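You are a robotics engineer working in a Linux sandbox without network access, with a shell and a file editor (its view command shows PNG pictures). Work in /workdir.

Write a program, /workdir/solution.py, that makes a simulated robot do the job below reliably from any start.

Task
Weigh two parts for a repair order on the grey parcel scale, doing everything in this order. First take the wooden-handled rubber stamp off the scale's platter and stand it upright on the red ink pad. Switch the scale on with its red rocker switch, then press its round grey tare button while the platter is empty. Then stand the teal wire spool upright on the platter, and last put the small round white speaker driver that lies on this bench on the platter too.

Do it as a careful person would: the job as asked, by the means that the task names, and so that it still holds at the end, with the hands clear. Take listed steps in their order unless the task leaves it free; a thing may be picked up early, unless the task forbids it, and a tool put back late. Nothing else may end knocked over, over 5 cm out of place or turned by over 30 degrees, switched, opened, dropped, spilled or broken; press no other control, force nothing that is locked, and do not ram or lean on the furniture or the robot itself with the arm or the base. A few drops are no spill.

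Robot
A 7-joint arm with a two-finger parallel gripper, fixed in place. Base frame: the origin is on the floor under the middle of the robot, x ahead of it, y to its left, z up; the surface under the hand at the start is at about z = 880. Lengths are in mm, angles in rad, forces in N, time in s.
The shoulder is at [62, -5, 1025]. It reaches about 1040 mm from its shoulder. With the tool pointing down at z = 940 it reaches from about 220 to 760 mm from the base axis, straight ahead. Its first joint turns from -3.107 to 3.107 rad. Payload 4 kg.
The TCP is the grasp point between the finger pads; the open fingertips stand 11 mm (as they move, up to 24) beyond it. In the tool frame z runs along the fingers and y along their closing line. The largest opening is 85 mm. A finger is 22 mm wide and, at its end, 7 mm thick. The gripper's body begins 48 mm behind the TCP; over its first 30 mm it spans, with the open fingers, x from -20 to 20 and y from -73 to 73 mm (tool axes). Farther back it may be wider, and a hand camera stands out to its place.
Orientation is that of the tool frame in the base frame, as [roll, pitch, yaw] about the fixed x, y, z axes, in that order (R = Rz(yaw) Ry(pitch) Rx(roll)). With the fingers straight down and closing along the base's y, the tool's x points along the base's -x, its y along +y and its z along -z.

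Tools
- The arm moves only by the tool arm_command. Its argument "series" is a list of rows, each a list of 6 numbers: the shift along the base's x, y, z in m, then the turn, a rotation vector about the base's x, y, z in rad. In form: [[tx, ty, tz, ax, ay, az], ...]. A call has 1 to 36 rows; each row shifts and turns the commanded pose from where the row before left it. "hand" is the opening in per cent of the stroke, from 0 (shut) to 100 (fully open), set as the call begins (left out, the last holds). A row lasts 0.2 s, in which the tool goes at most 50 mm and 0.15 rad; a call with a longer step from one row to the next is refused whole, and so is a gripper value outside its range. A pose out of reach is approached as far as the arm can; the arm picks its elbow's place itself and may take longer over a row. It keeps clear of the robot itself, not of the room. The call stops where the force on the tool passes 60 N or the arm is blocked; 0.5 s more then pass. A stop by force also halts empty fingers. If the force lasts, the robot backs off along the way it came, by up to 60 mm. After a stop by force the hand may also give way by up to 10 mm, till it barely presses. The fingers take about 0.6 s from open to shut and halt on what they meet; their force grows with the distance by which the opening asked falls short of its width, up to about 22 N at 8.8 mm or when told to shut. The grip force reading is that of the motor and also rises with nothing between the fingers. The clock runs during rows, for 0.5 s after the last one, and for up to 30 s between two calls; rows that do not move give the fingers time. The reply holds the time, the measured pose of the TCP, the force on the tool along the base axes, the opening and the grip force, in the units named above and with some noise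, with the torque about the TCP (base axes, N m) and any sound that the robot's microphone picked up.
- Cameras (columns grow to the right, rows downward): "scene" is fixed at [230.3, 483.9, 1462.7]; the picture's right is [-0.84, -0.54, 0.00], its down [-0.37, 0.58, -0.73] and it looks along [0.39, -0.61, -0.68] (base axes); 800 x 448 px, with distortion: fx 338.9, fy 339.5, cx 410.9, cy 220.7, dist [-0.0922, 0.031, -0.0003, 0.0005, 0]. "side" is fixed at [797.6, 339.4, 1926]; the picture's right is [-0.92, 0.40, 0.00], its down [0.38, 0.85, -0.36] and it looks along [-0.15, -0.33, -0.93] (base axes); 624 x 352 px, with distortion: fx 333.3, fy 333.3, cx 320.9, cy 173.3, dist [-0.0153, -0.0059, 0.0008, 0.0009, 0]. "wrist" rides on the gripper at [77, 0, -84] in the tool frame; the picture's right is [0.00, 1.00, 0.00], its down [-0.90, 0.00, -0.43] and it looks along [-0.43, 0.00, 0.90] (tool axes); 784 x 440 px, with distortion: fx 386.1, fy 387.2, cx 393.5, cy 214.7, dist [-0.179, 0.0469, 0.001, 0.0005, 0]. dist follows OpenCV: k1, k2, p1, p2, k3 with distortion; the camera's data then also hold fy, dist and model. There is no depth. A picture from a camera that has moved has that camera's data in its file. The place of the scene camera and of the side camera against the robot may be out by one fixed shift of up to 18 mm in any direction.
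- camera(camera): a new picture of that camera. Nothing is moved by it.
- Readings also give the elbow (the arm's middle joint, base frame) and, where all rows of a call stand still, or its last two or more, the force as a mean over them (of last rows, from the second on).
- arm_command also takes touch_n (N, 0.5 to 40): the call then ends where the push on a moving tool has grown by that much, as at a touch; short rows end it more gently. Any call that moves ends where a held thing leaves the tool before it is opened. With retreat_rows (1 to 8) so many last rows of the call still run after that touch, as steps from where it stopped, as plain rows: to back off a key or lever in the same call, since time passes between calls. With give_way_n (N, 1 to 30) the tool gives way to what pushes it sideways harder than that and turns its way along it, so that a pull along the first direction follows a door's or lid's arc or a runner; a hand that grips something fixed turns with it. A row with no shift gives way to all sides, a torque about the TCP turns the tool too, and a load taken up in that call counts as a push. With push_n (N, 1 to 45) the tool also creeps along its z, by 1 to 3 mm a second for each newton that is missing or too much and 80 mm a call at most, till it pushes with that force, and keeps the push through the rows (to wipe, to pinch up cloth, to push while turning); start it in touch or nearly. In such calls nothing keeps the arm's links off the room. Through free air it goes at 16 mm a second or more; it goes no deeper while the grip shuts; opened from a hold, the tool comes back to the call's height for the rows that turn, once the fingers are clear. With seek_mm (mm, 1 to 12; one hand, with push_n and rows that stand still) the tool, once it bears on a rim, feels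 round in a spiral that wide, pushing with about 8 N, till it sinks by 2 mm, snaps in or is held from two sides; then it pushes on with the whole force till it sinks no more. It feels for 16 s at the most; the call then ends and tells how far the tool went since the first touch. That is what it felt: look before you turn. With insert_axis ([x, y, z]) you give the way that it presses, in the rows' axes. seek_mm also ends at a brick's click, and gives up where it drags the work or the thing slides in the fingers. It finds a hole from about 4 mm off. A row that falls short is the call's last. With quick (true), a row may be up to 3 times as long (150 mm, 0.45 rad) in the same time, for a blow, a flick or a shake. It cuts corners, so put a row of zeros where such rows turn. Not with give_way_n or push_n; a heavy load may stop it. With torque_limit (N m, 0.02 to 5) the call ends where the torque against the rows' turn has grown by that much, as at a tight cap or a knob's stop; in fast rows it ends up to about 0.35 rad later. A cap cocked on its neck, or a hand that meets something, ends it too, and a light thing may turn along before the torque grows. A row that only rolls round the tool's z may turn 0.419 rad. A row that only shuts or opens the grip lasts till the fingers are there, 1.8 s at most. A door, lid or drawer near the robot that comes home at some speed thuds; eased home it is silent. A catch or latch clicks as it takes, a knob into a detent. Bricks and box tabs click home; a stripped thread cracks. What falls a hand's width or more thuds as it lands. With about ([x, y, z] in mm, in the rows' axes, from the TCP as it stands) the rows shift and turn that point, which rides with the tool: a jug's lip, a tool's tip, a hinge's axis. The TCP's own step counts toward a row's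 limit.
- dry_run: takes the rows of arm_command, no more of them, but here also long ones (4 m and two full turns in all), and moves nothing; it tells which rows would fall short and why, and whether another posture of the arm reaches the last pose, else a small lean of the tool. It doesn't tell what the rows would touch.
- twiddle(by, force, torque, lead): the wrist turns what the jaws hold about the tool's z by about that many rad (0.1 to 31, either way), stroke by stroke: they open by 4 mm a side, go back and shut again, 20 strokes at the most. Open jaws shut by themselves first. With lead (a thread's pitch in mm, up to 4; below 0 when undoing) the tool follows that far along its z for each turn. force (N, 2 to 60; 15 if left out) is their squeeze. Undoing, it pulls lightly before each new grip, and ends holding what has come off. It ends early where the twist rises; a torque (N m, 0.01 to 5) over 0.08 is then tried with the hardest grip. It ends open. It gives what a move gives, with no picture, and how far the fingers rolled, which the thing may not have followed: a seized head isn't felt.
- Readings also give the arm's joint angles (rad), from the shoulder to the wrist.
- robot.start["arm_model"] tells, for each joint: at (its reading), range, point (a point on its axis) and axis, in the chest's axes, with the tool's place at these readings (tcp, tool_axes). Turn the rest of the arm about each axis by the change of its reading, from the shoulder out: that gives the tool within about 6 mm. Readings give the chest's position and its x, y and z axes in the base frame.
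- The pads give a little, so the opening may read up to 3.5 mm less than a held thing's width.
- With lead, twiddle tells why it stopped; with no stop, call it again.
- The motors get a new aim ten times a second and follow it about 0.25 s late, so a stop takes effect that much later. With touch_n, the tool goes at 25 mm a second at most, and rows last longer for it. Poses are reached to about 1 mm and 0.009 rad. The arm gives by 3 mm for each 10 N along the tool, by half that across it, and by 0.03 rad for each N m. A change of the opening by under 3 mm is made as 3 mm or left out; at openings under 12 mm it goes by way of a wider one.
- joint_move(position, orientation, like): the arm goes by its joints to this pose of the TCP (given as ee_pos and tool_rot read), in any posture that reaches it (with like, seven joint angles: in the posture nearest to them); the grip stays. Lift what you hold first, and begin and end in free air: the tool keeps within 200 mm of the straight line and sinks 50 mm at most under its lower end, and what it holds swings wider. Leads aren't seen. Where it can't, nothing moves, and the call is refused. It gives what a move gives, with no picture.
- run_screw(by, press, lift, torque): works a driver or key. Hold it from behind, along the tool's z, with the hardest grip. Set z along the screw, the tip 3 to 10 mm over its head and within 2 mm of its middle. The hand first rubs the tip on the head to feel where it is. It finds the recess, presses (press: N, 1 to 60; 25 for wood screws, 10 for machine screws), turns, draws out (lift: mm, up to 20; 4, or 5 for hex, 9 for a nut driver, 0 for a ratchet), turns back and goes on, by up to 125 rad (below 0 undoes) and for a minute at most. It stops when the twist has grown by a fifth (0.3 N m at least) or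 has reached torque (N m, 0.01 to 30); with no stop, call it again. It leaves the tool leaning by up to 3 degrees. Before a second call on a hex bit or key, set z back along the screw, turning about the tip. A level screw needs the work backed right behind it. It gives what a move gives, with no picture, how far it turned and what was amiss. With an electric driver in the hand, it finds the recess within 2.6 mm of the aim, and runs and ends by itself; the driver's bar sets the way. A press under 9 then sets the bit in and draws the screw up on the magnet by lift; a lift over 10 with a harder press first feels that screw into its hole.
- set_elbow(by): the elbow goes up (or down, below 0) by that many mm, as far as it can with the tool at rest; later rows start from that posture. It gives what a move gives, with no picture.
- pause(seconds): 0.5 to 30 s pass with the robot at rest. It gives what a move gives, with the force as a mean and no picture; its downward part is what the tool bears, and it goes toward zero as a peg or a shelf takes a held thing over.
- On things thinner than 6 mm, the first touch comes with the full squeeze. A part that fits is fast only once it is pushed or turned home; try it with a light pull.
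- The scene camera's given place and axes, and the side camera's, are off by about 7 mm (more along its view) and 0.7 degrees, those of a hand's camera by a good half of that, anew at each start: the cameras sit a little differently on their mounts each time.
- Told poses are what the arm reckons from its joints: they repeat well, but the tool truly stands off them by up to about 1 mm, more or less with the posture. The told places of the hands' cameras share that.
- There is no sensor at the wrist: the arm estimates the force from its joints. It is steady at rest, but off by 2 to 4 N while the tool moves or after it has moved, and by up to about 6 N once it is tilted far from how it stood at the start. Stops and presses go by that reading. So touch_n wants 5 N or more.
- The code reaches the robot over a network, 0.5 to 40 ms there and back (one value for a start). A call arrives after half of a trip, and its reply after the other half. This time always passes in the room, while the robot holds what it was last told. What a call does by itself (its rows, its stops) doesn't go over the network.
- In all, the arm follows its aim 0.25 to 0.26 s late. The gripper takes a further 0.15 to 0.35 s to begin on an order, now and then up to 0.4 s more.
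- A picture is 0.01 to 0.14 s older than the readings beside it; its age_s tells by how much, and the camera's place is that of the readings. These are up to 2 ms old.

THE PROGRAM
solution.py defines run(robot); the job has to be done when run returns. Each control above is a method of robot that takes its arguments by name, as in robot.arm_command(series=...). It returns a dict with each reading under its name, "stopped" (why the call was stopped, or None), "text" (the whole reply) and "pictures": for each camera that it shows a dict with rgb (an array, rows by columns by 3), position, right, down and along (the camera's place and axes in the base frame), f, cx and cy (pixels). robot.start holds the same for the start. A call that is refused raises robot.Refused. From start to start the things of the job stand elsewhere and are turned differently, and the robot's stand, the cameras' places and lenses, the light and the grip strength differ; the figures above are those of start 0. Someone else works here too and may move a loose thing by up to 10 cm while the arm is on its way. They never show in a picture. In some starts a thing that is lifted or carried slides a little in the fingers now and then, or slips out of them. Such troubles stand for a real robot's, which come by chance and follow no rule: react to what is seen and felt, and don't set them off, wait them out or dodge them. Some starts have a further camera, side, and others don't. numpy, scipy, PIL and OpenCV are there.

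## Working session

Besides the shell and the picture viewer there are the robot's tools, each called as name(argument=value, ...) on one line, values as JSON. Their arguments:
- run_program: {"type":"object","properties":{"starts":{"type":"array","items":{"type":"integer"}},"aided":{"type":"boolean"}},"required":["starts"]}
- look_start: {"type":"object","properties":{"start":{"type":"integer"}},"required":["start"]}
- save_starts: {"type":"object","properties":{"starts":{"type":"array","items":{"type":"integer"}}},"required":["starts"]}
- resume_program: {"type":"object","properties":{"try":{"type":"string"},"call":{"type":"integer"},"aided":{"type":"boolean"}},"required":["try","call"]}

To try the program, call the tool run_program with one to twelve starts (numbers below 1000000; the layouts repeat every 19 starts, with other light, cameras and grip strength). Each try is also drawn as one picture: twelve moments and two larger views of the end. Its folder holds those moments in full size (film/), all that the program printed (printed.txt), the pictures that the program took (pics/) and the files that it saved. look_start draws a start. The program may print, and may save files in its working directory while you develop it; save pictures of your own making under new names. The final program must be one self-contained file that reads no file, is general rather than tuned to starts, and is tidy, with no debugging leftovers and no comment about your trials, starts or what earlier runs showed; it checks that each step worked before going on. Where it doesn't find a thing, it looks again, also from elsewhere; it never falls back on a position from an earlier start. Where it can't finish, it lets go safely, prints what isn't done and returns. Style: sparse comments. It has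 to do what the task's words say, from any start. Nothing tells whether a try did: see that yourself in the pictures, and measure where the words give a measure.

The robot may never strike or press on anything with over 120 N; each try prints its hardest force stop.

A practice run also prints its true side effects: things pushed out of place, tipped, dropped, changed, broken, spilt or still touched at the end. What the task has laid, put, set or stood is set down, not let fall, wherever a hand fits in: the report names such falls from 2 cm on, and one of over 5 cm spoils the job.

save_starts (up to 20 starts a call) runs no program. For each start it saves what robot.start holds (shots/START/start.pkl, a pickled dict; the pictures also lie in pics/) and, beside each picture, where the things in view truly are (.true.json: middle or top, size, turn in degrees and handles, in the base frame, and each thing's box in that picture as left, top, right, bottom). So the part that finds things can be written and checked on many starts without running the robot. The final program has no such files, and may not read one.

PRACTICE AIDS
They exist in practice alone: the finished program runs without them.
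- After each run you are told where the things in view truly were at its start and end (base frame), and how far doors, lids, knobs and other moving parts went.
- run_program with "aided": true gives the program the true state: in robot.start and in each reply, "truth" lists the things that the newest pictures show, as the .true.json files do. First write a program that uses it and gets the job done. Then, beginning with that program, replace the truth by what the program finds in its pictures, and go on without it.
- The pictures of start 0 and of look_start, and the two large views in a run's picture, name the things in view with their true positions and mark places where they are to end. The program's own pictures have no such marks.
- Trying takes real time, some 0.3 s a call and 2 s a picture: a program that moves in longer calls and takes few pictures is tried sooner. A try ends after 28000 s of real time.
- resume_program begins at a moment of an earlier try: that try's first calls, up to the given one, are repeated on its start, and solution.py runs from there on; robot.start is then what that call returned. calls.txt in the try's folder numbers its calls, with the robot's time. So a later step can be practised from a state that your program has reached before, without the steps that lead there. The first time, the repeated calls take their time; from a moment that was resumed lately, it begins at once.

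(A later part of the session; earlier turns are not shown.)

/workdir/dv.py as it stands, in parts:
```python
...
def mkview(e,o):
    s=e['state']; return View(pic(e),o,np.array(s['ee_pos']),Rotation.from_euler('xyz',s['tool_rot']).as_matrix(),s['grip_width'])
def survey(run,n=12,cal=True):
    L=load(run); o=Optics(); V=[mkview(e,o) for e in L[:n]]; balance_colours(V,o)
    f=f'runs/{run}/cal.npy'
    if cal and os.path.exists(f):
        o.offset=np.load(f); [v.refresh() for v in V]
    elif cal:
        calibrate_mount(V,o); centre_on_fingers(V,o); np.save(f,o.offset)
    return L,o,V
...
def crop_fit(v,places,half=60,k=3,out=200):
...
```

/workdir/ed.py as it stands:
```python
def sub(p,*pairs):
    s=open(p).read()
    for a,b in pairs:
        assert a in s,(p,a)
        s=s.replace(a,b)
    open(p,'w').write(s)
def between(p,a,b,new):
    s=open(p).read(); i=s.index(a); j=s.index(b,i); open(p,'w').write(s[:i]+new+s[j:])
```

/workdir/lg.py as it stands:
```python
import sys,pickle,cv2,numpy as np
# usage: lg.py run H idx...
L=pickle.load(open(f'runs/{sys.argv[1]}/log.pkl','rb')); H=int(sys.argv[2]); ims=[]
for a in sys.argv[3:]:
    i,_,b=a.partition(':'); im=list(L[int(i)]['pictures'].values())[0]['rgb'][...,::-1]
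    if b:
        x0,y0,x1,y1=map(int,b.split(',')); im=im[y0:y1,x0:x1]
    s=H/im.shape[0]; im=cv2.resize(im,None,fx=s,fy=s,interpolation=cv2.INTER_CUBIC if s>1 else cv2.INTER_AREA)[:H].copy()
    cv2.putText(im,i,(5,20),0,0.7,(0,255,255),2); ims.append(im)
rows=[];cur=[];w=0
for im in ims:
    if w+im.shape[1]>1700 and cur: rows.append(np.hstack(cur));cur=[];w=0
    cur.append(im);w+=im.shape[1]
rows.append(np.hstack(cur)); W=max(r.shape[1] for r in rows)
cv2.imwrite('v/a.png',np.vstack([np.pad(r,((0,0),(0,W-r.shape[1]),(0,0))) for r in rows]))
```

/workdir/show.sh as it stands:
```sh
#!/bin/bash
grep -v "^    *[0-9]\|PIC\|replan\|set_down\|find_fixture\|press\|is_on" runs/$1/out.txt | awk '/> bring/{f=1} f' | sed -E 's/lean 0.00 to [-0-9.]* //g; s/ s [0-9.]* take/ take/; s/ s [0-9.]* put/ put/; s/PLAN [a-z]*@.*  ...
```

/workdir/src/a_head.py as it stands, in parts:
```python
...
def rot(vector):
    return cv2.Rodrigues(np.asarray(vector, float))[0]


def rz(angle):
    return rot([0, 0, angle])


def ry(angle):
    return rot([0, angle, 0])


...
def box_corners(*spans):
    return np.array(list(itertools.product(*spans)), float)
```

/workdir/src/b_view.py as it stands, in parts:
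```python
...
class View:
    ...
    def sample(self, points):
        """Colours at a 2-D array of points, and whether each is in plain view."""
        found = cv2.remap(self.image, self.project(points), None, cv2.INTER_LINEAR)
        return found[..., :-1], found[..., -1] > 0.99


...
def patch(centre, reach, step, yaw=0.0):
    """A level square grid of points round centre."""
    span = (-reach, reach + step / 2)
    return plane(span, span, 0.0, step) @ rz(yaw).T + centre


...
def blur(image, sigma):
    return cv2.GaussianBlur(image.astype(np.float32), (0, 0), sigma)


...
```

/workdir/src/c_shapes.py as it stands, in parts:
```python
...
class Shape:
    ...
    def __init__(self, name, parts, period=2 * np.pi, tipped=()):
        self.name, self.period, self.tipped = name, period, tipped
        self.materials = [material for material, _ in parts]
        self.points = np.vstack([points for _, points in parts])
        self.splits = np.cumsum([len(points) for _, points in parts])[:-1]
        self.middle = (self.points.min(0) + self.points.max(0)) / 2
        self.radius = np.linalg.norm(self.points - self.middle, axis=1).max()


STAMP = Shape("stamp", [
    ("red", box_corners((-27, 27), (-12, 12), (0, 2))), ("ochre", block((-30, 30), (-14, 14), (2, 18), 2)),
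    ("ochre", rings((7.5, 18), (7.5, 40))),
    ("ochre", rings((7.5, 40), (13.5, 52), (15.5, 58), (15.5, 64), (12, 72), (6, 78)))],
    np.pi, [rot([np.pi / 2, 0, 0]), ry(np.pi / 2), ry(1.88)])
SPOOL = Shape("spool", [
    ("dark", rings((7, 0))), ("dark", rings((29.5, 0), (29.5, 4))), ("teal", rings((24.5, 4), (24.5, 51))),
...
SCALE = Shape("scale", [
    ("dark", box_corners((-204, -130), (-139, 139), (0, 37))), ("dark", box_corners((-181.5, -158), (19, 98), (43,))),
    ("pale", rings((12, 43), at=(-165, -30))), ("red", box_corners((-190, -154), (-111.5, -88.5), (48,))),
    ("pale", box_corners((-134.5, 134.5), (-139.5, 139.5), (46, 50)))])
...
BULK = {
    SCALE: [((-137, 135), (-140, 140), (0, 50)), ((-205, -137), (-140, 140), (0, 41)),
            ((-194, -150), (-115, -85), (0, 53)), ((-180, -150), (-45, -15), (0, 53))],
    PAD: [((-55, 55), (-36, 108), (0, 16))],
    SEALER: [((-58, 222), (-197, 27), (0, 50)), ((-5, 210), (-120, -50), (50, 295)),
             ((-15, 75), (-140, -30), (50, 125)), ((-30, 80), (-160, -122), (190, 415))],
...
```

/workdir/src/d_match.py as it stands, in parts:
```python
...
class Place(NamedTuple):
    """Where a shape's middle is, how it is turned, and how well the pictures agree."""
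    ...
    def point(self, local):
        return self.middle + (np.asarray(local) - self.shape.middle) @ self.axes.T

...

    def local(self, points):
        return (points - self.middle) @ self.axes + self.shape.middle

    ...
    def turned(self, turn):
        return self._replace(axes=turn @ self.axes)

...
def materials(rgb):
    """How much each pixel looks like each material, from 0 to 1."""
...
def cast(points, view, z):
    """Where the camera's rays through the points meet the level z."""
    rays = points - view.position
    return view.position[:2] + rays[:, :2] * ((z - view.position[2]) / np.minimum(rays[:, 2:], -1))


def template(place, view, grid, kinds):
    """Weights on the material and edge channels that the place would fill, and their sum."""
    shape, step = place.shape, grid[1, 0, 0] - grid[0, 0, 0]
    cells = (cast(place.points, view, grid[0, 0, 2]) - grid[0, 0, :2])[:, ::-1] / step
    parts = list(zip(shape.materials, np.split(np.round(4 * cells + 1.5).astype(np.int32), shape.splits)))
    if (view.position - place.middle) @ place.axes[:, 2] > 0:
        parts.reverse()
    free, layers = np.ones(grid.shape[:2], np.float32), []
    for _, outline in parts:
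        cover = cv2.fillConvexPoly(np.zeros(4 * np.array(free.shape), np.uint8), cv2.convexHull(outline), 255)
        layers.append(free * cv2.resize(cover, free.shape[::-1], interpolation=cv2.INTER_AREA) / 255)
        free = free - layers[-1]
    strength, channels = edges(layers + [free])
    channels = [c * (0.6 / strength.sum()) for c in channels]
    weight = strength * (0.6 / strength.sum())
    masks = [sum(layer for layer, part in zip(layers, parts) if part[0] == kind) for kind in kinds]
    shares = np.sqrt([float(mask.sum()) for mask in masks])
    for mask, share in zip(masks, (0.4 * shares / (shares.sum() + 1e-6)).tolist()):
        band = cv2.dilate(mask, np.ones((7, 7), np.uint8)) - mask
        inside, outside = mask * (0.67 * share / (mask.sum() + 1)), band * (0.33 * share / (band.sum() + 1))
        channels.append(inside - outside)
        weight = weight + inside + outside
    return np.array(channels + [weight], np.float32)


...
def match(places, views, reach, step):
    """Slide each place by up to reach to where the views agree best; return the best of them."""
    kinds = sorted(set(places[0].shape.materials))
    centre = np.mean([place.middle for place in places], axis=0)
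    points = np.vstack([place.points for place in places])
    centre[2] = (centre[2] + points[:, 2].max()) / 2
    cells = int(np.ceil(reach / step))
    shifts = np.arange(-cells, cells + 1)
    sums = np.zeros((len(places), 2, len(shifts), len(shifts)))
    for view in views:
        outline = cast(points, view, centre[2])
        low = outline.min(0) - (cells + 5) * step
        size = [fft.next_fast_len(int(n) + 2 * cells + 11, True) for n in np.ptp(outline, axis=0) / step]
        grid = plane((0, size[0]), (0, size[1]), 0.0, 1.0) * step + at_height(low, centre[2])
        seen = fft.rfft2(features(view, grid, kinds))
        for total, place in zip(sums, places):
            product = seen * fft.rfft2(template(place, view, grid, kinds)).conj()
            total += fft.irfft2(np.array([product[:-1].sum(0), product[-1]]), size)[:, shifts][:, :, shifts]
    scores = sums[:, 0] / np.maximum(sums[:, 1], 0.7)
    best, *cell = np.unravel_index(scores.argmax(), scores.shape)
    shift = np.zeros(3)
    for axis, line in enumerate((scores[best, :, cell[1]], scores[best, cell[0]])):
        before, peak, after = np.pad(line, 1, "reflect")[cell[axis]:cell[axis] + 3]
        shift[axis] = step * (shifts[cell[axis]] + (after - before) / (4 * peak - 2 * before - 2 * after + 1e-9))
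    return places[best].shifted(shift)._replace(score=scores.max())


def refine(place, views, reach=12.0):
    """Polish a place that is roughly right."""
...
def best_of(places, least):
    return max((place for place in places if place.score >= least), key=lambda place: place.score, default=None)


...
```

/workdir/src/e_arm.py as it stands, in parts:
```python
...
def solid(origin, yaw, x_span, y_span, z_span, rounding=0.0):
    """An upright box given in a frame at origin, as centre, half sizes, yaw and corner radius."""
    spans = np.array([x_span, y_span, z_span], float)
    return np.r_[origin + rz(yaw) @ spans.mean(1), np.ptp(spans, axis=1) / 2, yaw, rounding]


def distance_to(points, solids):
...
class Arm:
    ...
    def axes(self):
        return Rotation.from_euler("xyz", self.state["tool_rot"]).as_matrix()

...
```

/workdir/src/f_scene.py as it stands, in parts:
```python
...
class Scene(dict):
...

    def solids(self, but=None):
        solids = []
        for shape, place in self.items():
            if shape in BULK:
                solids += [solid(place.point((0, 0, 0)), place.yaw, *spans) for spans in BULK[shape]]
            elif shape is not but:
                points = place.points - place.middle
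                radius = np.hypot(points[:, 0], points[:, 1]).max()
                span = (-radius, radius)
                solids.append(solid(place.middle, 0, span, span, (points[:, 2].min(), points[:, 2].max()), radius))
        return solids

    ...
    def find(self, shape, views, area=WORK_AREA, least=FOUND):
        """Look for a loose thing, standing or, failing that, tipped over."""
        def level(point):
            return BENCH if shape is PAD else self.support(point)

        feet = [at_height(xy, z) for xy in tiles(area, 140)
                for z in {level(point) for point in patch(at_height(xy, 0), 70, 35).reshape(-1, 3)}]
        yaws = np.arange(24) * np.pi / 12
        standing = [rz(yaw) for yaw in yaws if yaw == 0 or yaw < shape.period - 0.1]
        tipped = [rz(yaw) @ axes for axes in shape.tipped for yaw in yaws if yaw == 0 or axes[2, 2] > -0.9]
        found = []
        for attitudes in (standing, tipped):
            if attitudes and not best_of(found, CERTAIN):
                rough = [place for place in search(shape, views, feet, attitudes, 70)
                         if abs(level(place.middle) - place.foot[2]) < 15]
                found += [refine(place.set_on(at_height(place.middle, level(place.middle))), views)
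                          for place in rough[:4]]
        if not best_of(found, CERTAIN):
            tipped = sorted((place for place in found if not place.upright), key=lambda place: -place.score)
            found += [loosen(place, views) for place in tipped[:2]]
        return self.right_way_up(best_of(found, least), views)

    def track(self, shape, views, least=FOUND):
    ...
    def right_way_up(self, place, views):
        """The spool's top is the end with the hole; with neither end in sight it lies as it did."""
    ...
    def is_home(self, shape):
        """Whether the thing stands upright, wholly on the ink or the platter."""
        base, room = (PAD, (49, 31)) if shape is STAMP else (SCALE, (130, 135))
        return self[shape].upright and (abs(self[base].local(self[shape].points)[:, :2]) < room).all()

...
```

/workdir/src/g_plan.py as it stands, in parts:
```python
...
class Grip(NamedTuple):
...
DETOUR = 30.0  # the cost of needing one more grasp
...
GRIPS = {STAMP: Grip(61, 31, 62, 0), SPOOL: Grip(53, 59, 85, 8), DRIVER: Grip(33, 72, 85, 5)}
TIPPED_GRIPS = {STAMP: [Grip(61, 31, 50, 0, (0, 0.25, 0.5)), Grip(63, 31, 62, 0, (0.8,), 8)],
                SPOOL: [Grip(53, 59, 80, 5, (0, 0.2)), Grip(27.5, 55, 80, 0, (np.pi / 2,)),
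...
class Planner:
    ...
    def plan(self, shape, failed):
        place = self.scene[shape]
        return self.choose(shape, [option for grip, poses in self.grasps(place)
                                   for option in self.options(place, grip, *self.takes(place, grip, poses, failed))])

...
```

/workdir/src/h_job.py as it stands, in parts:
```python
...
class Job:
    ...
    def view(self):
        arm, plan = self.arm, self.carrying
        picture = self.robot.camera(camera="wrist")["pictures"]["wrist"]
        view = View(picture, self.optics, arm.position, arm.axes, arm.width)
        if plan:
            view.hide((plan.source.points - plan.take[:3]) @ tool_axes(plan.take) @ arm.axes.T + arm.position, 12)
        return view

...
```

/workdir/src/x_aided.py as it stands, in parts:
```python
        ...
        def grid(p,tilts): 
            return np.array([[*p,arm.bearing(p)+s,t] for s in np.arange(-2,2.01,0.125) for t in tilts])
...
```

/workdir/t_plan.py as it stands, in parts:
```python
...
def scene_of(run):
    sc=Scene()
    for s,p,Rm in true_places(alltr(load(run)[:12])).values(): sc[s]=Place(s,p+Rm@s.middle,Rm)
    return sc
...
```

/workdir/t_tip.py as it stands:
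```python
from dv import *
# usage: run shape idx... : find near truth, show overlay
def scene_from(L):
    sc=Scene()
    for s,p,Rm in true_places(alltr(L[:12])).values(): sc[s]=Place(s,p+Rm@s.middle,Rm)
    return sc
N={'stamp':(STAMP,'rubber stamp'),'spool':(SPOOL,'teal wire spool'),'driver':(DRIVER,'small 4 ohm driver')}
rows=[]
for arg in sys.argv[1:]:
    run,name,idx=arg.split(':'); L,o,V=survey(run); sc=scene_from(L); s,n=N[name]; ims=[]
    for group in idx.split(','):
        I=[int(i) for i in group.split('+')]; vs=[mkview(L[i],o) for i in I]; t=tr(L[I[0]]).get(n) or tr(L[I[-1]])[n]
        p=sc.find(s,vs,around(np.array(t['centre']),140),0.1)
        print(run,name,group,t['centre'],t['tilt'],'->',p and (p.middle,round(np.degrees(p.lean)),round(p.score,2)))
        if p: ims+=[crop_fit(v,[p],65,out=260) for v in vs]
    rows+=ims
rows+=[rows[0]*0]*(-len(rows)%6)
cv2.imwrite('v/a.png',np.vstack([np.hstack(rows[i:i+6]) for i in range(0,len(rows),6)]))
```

```bash
cd /workdir; for s in 6 2; do echo == $s; ./show.sh 014_start$s 190; done; for s in 8 10 13 4; do echo == $s; ./show.sh 014_start$s 150 | grep -v "track" ; done
```

```text
== 6
> bring stamp
< plan stamp [0] = take [703 -181 991 0.35 0.25] -> stamp@[427 150 933] yaw 1.97 put [426 150 955 -0.4 0.25] (0.7s)
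< track stamp@[703 -181 969] yaw 2.74 s 0.56
< track stamp@[703 -181 969] yaw 2.74 s 0.59
DROPPED stamp [467 80 994 -0.85 -0.84]
  TRUE 14 rubber stamp [451 33 896] tilt 89
> view_all
< seek stamp@[700 35 910] lean 1.57 to -3.08 yaw -3.08 s 0.36
> view_all
< seek stamp@[762 35 929] lean 1.05 to -3.12 yaw -3.12 s 0.37
> withdraw
== 2
> bring stamp
< plan stamp [0] = take [858 -36 991 0.2 0.55] -> stamp@[445 148 933] yaw 1.41 put [445 148 955 0.81 0.55] (0.5s)
< track stamp@[857 -36 969] yaw 0.82 s 0.63
< track stamp@[857 -36 969] yaw 0.82 s 0.62
DROPPED stamp [767 18 1033 0.93 1.5]
  TRUE 14 rubber stamp [818 130 902] tilt 108
< seek stamp@[817 130 902] lean 1.88 to 1.01 yaw -2.14 s 0.46
> view_all
< seek stamp@[817 130 902] lean 1.88 to 1.01 yaw -2.13 s 0.42
> withdraw
== 8
> bring stamp
< plan stamp [0] = take [526 -53 991 -0.86 0.25] -> stamp@[428 263 933] yaw -3.07 put [428 263 955 1.44 0.25] (0.7s)
DROPPED stamp [521 -5.9 1034 -1.28 1.19]
  TRUE 14 rubber stamp [489 2.0 946] tilt 89
< seek stamp@[491 3.2 945] lean 1.57 to 2.16 yaw -2.56 s 0.54
< plan stamp [0] = take [479 21 958 -0.99 0.75] -> stamp@[428 263 933] yaw -3.07 put [429 250 955 4.78 -0.82] (4.7s)
  TRUE 17 rubber stamp [428 263 999] tilt 2
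  TRUE 18 rubber stamp [428 260 933] tilt 0
< is_home stamp = True (0.0s)
> bring spool
< plan spool [0] = take [495 436 925 0.91 0.25] -> spool@[554 -118 957] yaw -1.18 put [555 -119 975 6.02 0.25] (1.3s)
DROPPED spool [563 259 992 1.2 1.22]
  TRUE 24 teal wire spool [591 324 907] tilt 0
  TRUE 24 small 4 ohm driver [564 200 897] tilt 0
< seek spool@[592 326 907] yaw 0.00 s 0.63
< plan spool [0] = take [594 327 925 0.55 0.25] -> spool@[554 -118 957] yaw -0.79 put [555 -119 975 6.05 0.25] (1.0s)
  TRUE 28 teal wire spool [500 -107 998] tilt 0
  TRUE 29 teal wire spool [553 -120 957] tilt 0
< is_home spool = True (0.0s)
> bring driver
< plan driver [0] = take [566 203 908 0.26 0.25] -> driver@[554 -13 947] yaw -0.79 put [555 -14 958 5.75 0.25] (0.6s)
DROPPED driver [544 94 1001 -0.91 -0.76]
  TRUE 32 small 4 ohm driver [553 109 897] tilt 0
< seek driver@[555 110 897] yaw 0.00 s 0.62
< plan driver [0] = take [555 109 908 -1.41 0.25] -> driver@[554 -13 947] yaw 0.79 put [554 -14 958 -0.62 0.25] (0.6s)
  TRUE 36 small 4 ohm driver [509 17 987] tilt 0
  TRUE 37 small 4 ohm driver [553 -15 947] tilt 0
< is_home driver = True (0.0s)
> check_all
< is_home stamp = True (0.0s)
< is_home spool = True (0.0s)
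< is_home driver = True (0.0s)
> withdraw
== 10
> bring stamp
< plan stamp [0] = take [658 -64 991 0.14 0.25] -> stamp@[521 325 933] yaw 0.17 put [521 325 955 0.36 0.25] (0.7s)
DROPPED stamp [653 -29 1028 0.53 1.19]
  TRUE 14 rubber stamp [694 9.0 969] tilt 0
< seek stamp@[694 7.4 969] yaw 0.52 s 0.61
< plan stamp [0] = take [693 7.43 991 0.51 0.25] -> stamp@[523 323 933] yaw 0.16 put [523 323 955 0.15 0.25] (0.7s)
  TRUE 18 rubber stamp [471 315 973] tilt 1
  TRUE 19 rubber stamp [522 327 933] tilt 0
< is_home stamp = True (0.0s)
> bring spool
< plan spool [0] = take [406 451 925 0.79 0.25] -> spool@[664 -36 957] yaw -0.79 put [666 -36 975 6.29 0.25] (1.2s)
  TRUE 25 teal wire spool [440 427 907] tilt 0
< seek spool@[441 426 907] yaw 0.00 s 0.64
< plan spool [0] = take [442 427 925 0.59 0.25] -> spool@[664 -36 957] yaw -0.79 put [666 -36 975 6.09 0.25] (1.1s)
  TRUE 29 teal wire spool [610 -27 997] tilt 0
  TRUE 30 teal wire spool [664 -36 957] tilt 0
< is_home spool = True (0.0s)
> bring driver
< plan driver [0] = take [698 259 909 0.01 0.65] -> driver@[665 68 947] yaw -0.39 put [668 67 959 5.9 0.65] (0.5s)
DROPPED driver [617 86 1007 -0.75 -0.44]
  TRUE 33 small 4 ohm driver [616 87 955] tilt 59
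> view_all
< seek driver@[616 86 953] lean 1.03 to -0.89 yaw -0.89 s 0.35
< plan driver [0] = take [624 76 957 -0.89 -0.1] -> driver@[665 68 947] yaw -0.89 put [667 65 960 -0.89 0.93] (5.3s)
  TRUE 44 small 4 ohm driver [665 66 1013] tilt 1
  TRUE 45 small 4 ohm driver [664 67 947] tilt 0
< is_home driver = True (0.0s)
> check_all
< is_home stamp = True (0.0s)
< is_home spool = True (0.0s)
< is_home driver = True (0.0s)
> withdraw
== 13
> bring stamp
< plan stamp [0] = take [768 -184 991 -0.01 0.35] -> stamp@[779 15 933] yaw 0.46 put [779 15 955 -0.11 0.35] (0.5s)
DROPPED stamp [764 -152 1032 0.43 1.35]
  TRUE 14 rubber stamp [811 -123 969] tilt 0
< seek stamp@[810 -125 969] yaw 1.01 s 0.56
< plan stamp [0] = take [810 -125 991 0.08 0.45] -> stamp@[779 14 933] yaw 0.46 put [779 14 955 -0.47 0.45] (0.6s)
  TRUE 18 rubber stamp [731 40 973] tilt 0
  TRUE 19 rubber stamp [779 16 933] tilt 0
< is_home stamp = True (0.0s)
> bring spool
< plan spool [0] = take [512 244 925 0.12 0.4] -> spool@[712 -252 957] yaw -0.79 put [715 -254 975 5.62 0.4] (0.7s)
DROPPED spool [673 -116 1017 -1.13 1.56]
  TRUE 25 teal wire spool [686 -103 960] tilt 90
< seek spool@[684 -104 959] lean 1.57 to 1.93 yaw 1.93 s 0.49
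< plan spool [0] = take [676 -82 955 1.93 -0.55] -> spool@[712 -252 957] yaw -1.21 put [714 -255 980 5.07 1.02] (6.3s)
  TRUE 30 teal wire spool [712 -252 1024] tilt 1
  TRUE 31 teal wire spool [712 -253 957] tilt 0
< is_home spool = True (0.0s)
> bring driver
< plan driver [0] = take [702 404 908 0.69 0.35] -> driver@[712 -147 947] yaw -1.18 put [714 -148 958 5.79 0.35] (0.5s)
DROPPED driver [642 345 949 1.33 1.32]
  TRUE 34 small 4 ohm driver [640 339 905] tilt 59
< seek driver@[640 337 903] lean 1.03 to -1.67 yaw -1.67 s 0.51
< plan driver [0] = take [638 325 907 -1.67 -0.3] -> driver@[712 -147 947] yaw -0.89 put [715 -149 959 -0.89 0.73] (6.4s)
  TRUE 37 small 4 ohm driver [713 -148 1011] tilt 0
  TRUE 38 small 4 ohm driver [713 -149 947] tilt 0
< is_home driver = True (0.0s)
> check_all
< is_home stamp = True (0.0s)
< is_home spool = True (0.0s)
< is_home driver = True (0.0s)
> withdraw
== 4
> bring stamp
< plan stamp [0] = take [753 -60 991 -0.46 0.3] -> stamp@[499 261 933] yaw 1.78 put [499 261 955 0.91 0.3] (0.7s)
DROPPED stamp [737 -28 1027 -0.93 1.5]
  TRUE 14 rubber stamp [773 -5.0 946] tilt 89
> view_all
< seek stamp@[773 -4.8 945] lean 1.57 to 1.81 yaw -2.90 s 0.40
< plan stamp [0] = take [768 16 956 -1.08 0.95] -> stamp@[499 260 938] lean 0.25 to -1.38 yaw 1.77 put [490 252 959 3.34 -0.62] (2.3s)
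  TRUE 25 rubber stamp [501 260 1003] tilt 16
  TRUE 26 rubber stamp [500 260 933] tilt 0
< is_home stamp = True (0.0s)
> bring spool
< plan spool [0] = take [627 474 925 0.7 0.3] -> spool@[666 -39 957] yaw -0.79 put [668 -39 975 6.19 0.3] (0.9s)
  TRUE 32 teal wire spool [626 469 907] tilt 0
< seek spool@[626 469 907] yaw 0.00 s 0.73
< plan spool [0] = take [628 471 925 0.69 0.3] -> spool@[666 -39 957] yaw -0.79 put [668 -39 975 6.19 0.3] (0.9s)
  TRUE 36 teal wire spool [611 -34 998] tilt 0
  TRUE 37 teal wire spool [666 -40 957] tilt 0
< is_home spool = True (0.0s)
> bring driver
< plan driver [0] = take [667 338 908 0.63 0.25] -> driver@[666 65 947] yaw -1.18 put [667 64 958 5.74 0.25] (0.6s)
  TRUE 40 small 4 ohm driver [658 362 897] tilt 0
< seek driver@[658 362 897] yaw 0.00 s 0.62
< plan driver [0] = take [659 363 908 0.67 0.25] -> driver@[666 65 947] yaw -1.18 put [667 64 958 5.77 0.25] (0.6s)
  TRUE 44 small 4 ohm driver [618 93 986] tilt 1
  TRUE 45 small 4 ohm driver [665 66 947] tilt 0
< is_home driver = True (0.0s)
> check_all
< is_home stamp = True (0.0s)
< is_home spool = True (0.0s)
< is_home driver = True (0.0s)
> withdraw
```

```bash
cd /workdir; python lg.py 014_start6 230 14 15 16 17 18 19 20 21 22 23 24 25; cp v/a.png v/b.png; python lg.py 014_start2 330 14 15; grep -n "" runs/014_start6/out.txt | sed -n '/DROPPED/,+22p' | cut -c1-170
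```

```text
52:DROPPED stamp [467.0, 80.9, 994.82, -0.85, -0.84]
53:   99.3 arm 3 {'hand': 0.0} [467.2, 81.6, 1052.2] q [0.6, 0.1, 0.4, 1.8, 0.1, 1.0, -0.3] w 0.0  
54:   101.0 arm 3 {'hand': 72.94117647058823} [467.2, 81.5, 1052.2] q [0.6, 0.1, 0.4, 1.8, 0.1, 1.0, -0.3] w 62.0  
55:   102.2 arm 3 {} [451.4, 82.2, 1110.4] q [0.6, 0.0, 0.3, 1.7, 0.1, 1.2, -0.4] w 62.0  
56:   103.7 arm 4 {} [417.1, 112.9, 1100.8] q [0.7, 0.0, 0.2, 1.7, 0.3, 1.3, -1.1] w 62.0  
57:  PIC 14
58:  TRUE 14 rubber stamp [451.0, 33.0, 896.0] tilt 89
59:   107.0 arm 13 {} [433.0, 33.4, 1100.7] q [0.5, 0.0, 0.6, 1.7, -0.3, 1.3, 1.1] w 62.0  
60:  PIC 15
61:> view_all
62:   115.5 arm 15 {} [384.1, -259.1, 1195.1] q [0.2, 0.0, 0.9, 1.4, -0.0, 1.4, 0.0] w 62.0  
63:  PIC 16
64:   117.8 arm 7 {} [622.9, -264.9, 1183.7] q [-0.1, 0.5, 0.8, 0.9, -0.5, 1.5, 0.2] w 62.0  
65:  PIC 17
66:   120.5 arm 10 {} [394.7, -32.9, 1204.0] q [0.6, -0.1, 0.6, 1.5, 0.1, 1.6, -0.1] w 62.0  
67:  PIC 18
68:   122.8 arm 7 {} [643.1, -34.6, 1194.7] q [0.3, 0.5, 0.8, 0.8, -0.4, 1.6, 0.2] w 62.0  
69:  PIC 19
70:   125.1 arm 8 {} [618.7, 197.1, 1185.5] q [0.7, 0.4, 0.7, 1.0, -0.3, 1.4, 0.2] w 62.0  
71:  PIC 20
72:   128.0 arm 7 {} [377.0, 190.4, 1194.7] q [1.1, -0.1, 0.5, 1.5, 0.1, 1.4, -0.1] w 62.0  
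73:  PIC 21
74:   131.3 arm 9 {} [613.0, 423.4, 1170.3] q [0.8, 0.6, 0.5, 0.7, -0.4, 1.3, 0.1] w 62.0  
```

View /workdir/v/b.png

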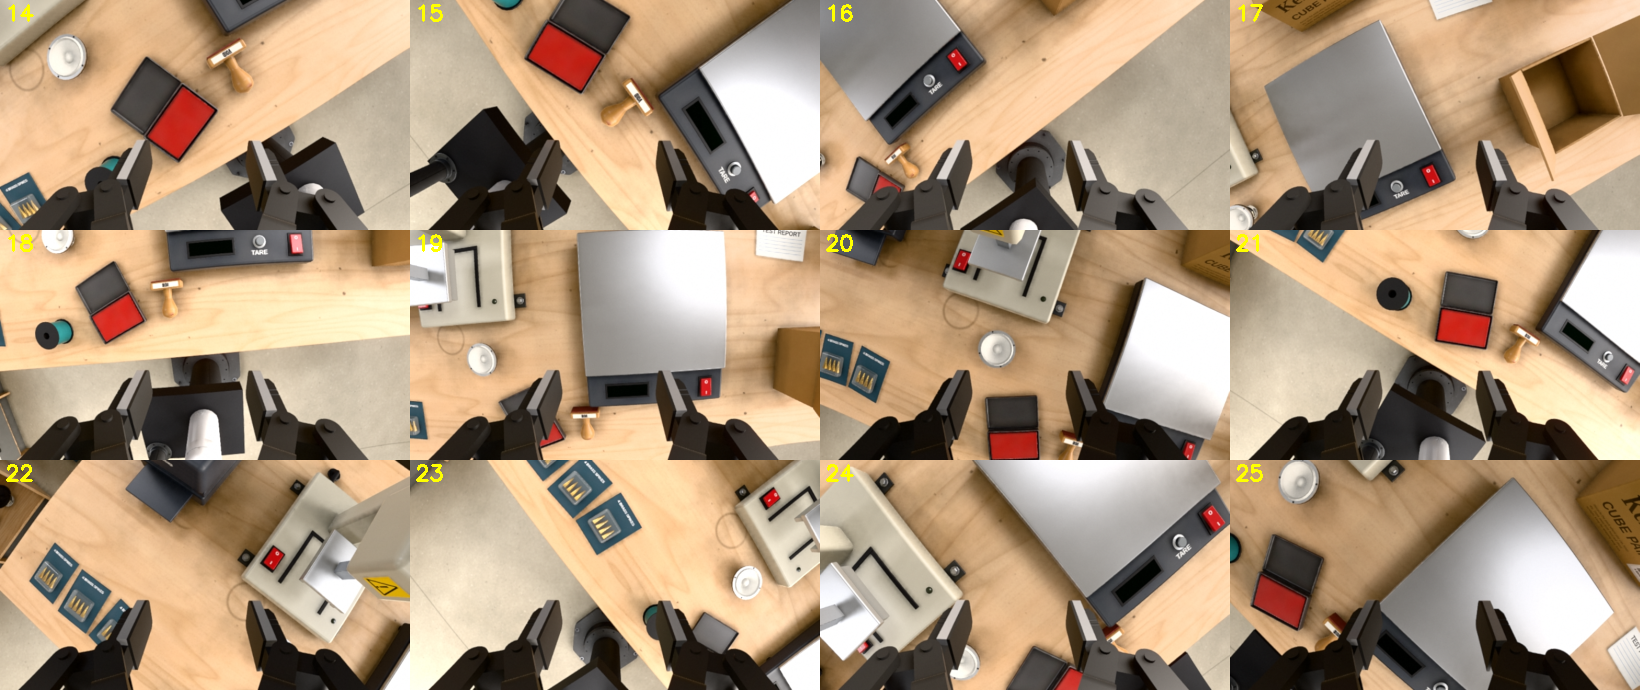

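View /workdir/v/a.png

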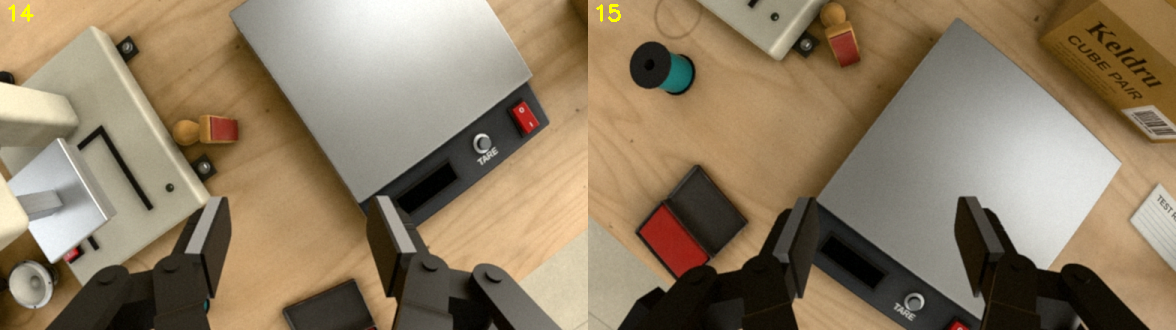

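```bash
cd /workdir; sed -n 20,80p dv.py; cat > t_lab.py <<'E'
from dv import *
L,o,V=survey('014_start6')
ims=[]
for i in (14,15,18,21):
    v=mkview(L[i],o); c=np.array([451,33,896.])
    p=Place(STAMP,c,rz(np.pi/2+np.pi)@rot([np.pi/2,0,0]))
    best=max((refine(p.turned(rz(a)),[v]) for a in (0,np.pi,0.2,-0.2)),key=lambda q:q.score)
    print(i,best.middle,best.toward,best.score)
    g=patch(c,60,0.5); rgb,seen=v.sample(g); m=materials(blur(rgb,1.4))
    ims.append(np.vstack([crop_fit(v,[best],60,out=241),np.clip(rgb[...,::-1],0,255).astype(np.uint8),(255*np.dstack([m['pale'],m['ochre'],m['red']])).astype(np.uint8)]))
cv2.imwrite('v/a.png',np.hstack(ims))
E
python t_lab.py
```

```text
def alltr(L):
    T={}
    for e in L[::-1]: T.update(tr(e))
    return T
def show(rgb): return np.clip(rgb[::-1,::-1,::-1],0,255).astype(np.uint8).copy()
np.set_printoptions(precision=2,suppress=True,linewidth=170)
def true_places(T):
    P={}
    def add(s,c,z,yaw): P[s.name]=(s,at_height(c,z),rz(np.radians(yaw)))
    for n,s in (('rubber stamp',STAMP),('teal wire spool',SPOOL),('small 4 ohm driver',DRIVER)):
        if n in T and T[n]['tilt']<4: add(s,T[n]['centre'],T[n]['foot_top_z'][0],T[n]['yaw'])
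    if 'ink pad' in T: add(PAD,T['ink pad']['top'],880,T['ink pad']['yaw'])
    if 'parcel scale platter' in T: add(SCALE,T['parcel scale platter']['top'],880,0)
    if 'blister sealer lever' in T:
        c=np.array(T['blister sealer lever']['centre'])+[-21,141,0]; add(SEALER,c,880,0); add(PRINTER,c+[60,210,0],880,0)
    if 'open gift carton left flap' in T: add(CARTON,np.array(T['open gift carton left flap']['pivot'])-[0,75,0],880,0)
    return P
def overlay(im,v,s,p,R,col=(0,255,0),k=1):
    for part in np.split(s.points@R.T+p,s.splits):
        u=v.project(part)
        if abs(u).max()<1500: cv2.polylines(im,[cv2.convexHull(((u+.5)*k*16-8).astype(np.int32))],True,col,1,cv2.LINE_AA,4)
RUNS=[os.path.basename(r) for r in sorted(glob.glob('runs/00[56]_*'))]
def crop_fit(v,places,half=60,k=3,out=200):
    u=v.project(places[0].middle); r=max(12,int(half*v.picture['f']/v.distance(places[0].middle)))
    k=out/(2*r); M=np.array([[k,0,out/2-k*u[0]],[0,k,out/2-k*u[1]]],np.float32)
    im=cv2.warpAffine(v.picture['rgb'][...,::-1],M,(out,out),flags=cv2.INTER_CUBIC)
    for p,col in zip(places,((0,255,0),(255,0,255),(255,255,0))):
        for part in np.split(p.points,p.shape.splits):
            w=v.project(part)*k+M[:,2]
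            if abs(w).max()<3000: cv2.polylines(im,[cv2.convexHull((w*16).astype(np.int32))],True,col,1,cv2.LINE_AA,4)
    return im
14 [453.96  33.49 896.  ] 3.141592653589793 0.2729269729335389
15 [453.84  34.01 896.  ] -3.1372128737614715 0.2721776230404049
18 [453.52  33.48 896.  ] 3.141592653589793 0.25286950311206124
21 [453.08  39.6  896.  ] 3.1050964774524505 0.25764347925144526
```

View /workdir/v/a.png

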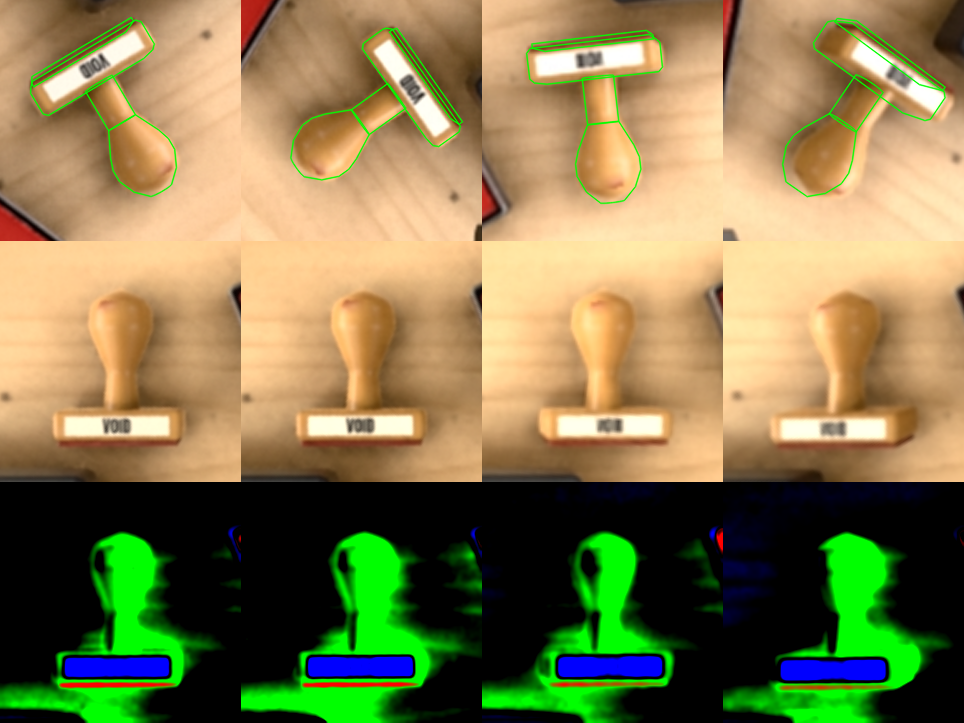

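```bash
cd /workdir; python - <<'E'
from ed import *
sub('src/c_shapes.py',("    np.pi, [rot([np.pi / 2, 0, 0]), ry(np.pi / 2), ry(1.88)])\n",
"    np.pi, [rot([np.pi / 2, 0, 0]), rot([-np.pi / 2, 0, 0]), ry(np.pi / 2), ry(1.88)])\nSTAMP_LABEL = box_corners((-25, 25), (14,), (5, 15))\n"),
("        self.materials = [material for material, _ in parts]\n","        self.materials = [material for material, _ in parts]\n"))
between('src/d_match.py',"    shape, step = place.shape, grid[1, 0, 0]","        layers.append(free",'''    step = grid[1, 0, 0] - grid[0, 0, 0]
    parts = place.parts(view.position)
    free, layers = np.ones(grid.shape[:2], np.float32), []
    for _, points in parts:
        cells = (cast(points, view, grid[0, 0, 2]) - grid[0, 0, :2])[:, ::-1] / step
        outline = cv2.convexHull(np.round(4 * cells + 1.5).astype(np.int32))
        cover = cv2.fillConvexPoly(np.zeros(4 * np.array(free.shape), np.uint8), outline, 255)
''')
sub('src/d_match.py',("    def local(self, points):",'''    def parts(self, eye):
        """Material and points of each part, nearest to the eye first."""
        parts = list(zip(self.shape.materials, np.split(self.points, self.shape.splits)))
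        if (eye - self.middle) @ self.axes[:, 2] > 0:
            parts.reverse()
        if self.shape is STAMP and self.axes[2, 1] > 0.7:
            parts.insert(0, ("pale", self.point(STAMP_LABEL)))
        return parts

    def local(self, points):'''),
("masks = [sum(layer for layer, part in zip(layers, parts) if part[0] == kind) for kind in kinds]","masks = [sum(layer * (part[0] == kind) for layer, part in zip(layers, parts)) for kind in kinds]"),
("kinds = sorted(set(places[0].shape.materials))","kinds = sorted({material for place in places for material, _ in place.parts(views[0].position)})"))
sub('src/f_scene.py',("""    def solids(self, but=None):
""","""    def bulk(self, shape):
        return [solid(self[shape].point((0, 0, 0)), self[shape].yaw, *spans) for spans in BULK[shape]]

    def solids(self, but=None):
"""),("                solids += [solid(place.point((0, 0, 0)), place.yaw, *spans) for spans in BULK[shape]]\n","                solids += self.bulk(shape)\n"),
("        return self.right_way_up(best_of(found, least), views)\n","        found = [place for place in found if distance_to(place.points, self.bulk(SCALE)).min() > -10]\n        return self.right_way_up(best_of(found, least), views)\n"))
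sub('src/g_plan.py',("Grip(63, 31, 62, 0, (0.8,), 8)],","Grip(63, 31, 62, 0, (0.8,), 8),\n                        Grip(10, 60, 76, 0, cost=DETOUR)],"))
E
python t_tip.py 014_start6:stamp:14+15,14,18,21 014_start2:stamp:14+15 014_start4:stamp:14+15 014_start8:stamp:14+15 013_start5:stamp:14+15,18 013_start6:stamp:14+15
cat > t_p3.py <<'E'
from t_plan import *
sc=scene_of('014_start2'); sc[STAMP]=Place(STAMP,np.array([817,130,902.]),rz(1.01)@ry(1.88)); pl=Planner(arm,sc)
for i in range(3):
    q=pl.plan(STAMP,[]); print(q.grip,q.take,q.put,q.target.middle,q.target.lean); sc[STAMP]=q.target
    if sc.is_home(STAMP): break
E
python t_p3.py
```

```text
014_start6 stamp 14+15 [451.0, 33.0, 896.0] 89 -> (array([453.68,  33.76, 895.5 ]), 90, np.float64(0.43))
014_start6 stamp 14 [451.0, 33.0, 896.0] 89 -> (array([453.65,  33.44, 895.5 ]), 90, np.float64(0.43))
014_start6 stamp 18 [451.0, 33.0, 896.0] 89 -> (array([453.2 ,  33.72, 895.5 ]), 90, np.float64(0.43))
014_start6 stamp 21 [451.0, 33.0, 896.0] 89 -> (array([453.72,  39.03, 895.5 ]), 90, np.float64(0.39))
014_start2 stamp 14+15 [818.0, 130.0, 902.0] 108 -> (array([817.7 , 130.37, 902.37]), 108, np.float64(0.46))
014_start4 stamp 14+15 [773.0, -5.0, 946.0] 89 -> (array([773.81,  -4.94, 945.5 ]), 90, np.float64(0.53))
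014_start8 stamp 14+15 [489.0, 2.0, 946.0] 89 -> (array([491.81,   3.27, 945.5 ]), 90, np.float64(0.54))
013_start5 stamp 14+15 [755.0, -6.0, 896.0] 89 -> (array([755.57,  -5.04, 895.5 ]), 90, np.float64(0.46))
013_start5 stamp 18 [757.0, -7.0, 896.0] 89 -> (array([755.83,  -6.6 , 895.5 ]), 90, np.float64(0.36))
013_start6 stamp 14+15 [527.0, -145.0, 936.0] 89 -> (array([ 529.13, -145.16,  936.5 ]), 90, np.float64(0.54))
Grip(height=10, width=60, opening=76, depth=0, skews=(0,), cost=30.0) [802.31 106.61 910.82   1.01   0.45] [ 691.52 -191.39  961.2     0.89    0.45] [ 709.   -170.    952.37] 1.88
Grip(height=61, width=31, opening=50, depth=0, skews=(0, 0.25, 0.5), cost=0.0) [ 722.26 -153.77  959.59    0.39    0.4 ] [ 712.86 -149.4   959.59    0.89    0.4 ] [ 709.   -170.    952.37] 1.88
Grip(height=61, width=31, opening=50, depth=0, skews=(0, 0.25, 0.5), cost=0.0) [ 712.86 -149.4   955.95   -1.51    1.  ] [449.61 137.26 953.38  -1.82  -0.89] [447.   148.   935.21] 0.23790908376312994
```

```bash
cd /workdir; cat src/[a-w]_*.py src/x_log.py > solution.py; python -c "import solution"
```

```text
(no output)
```

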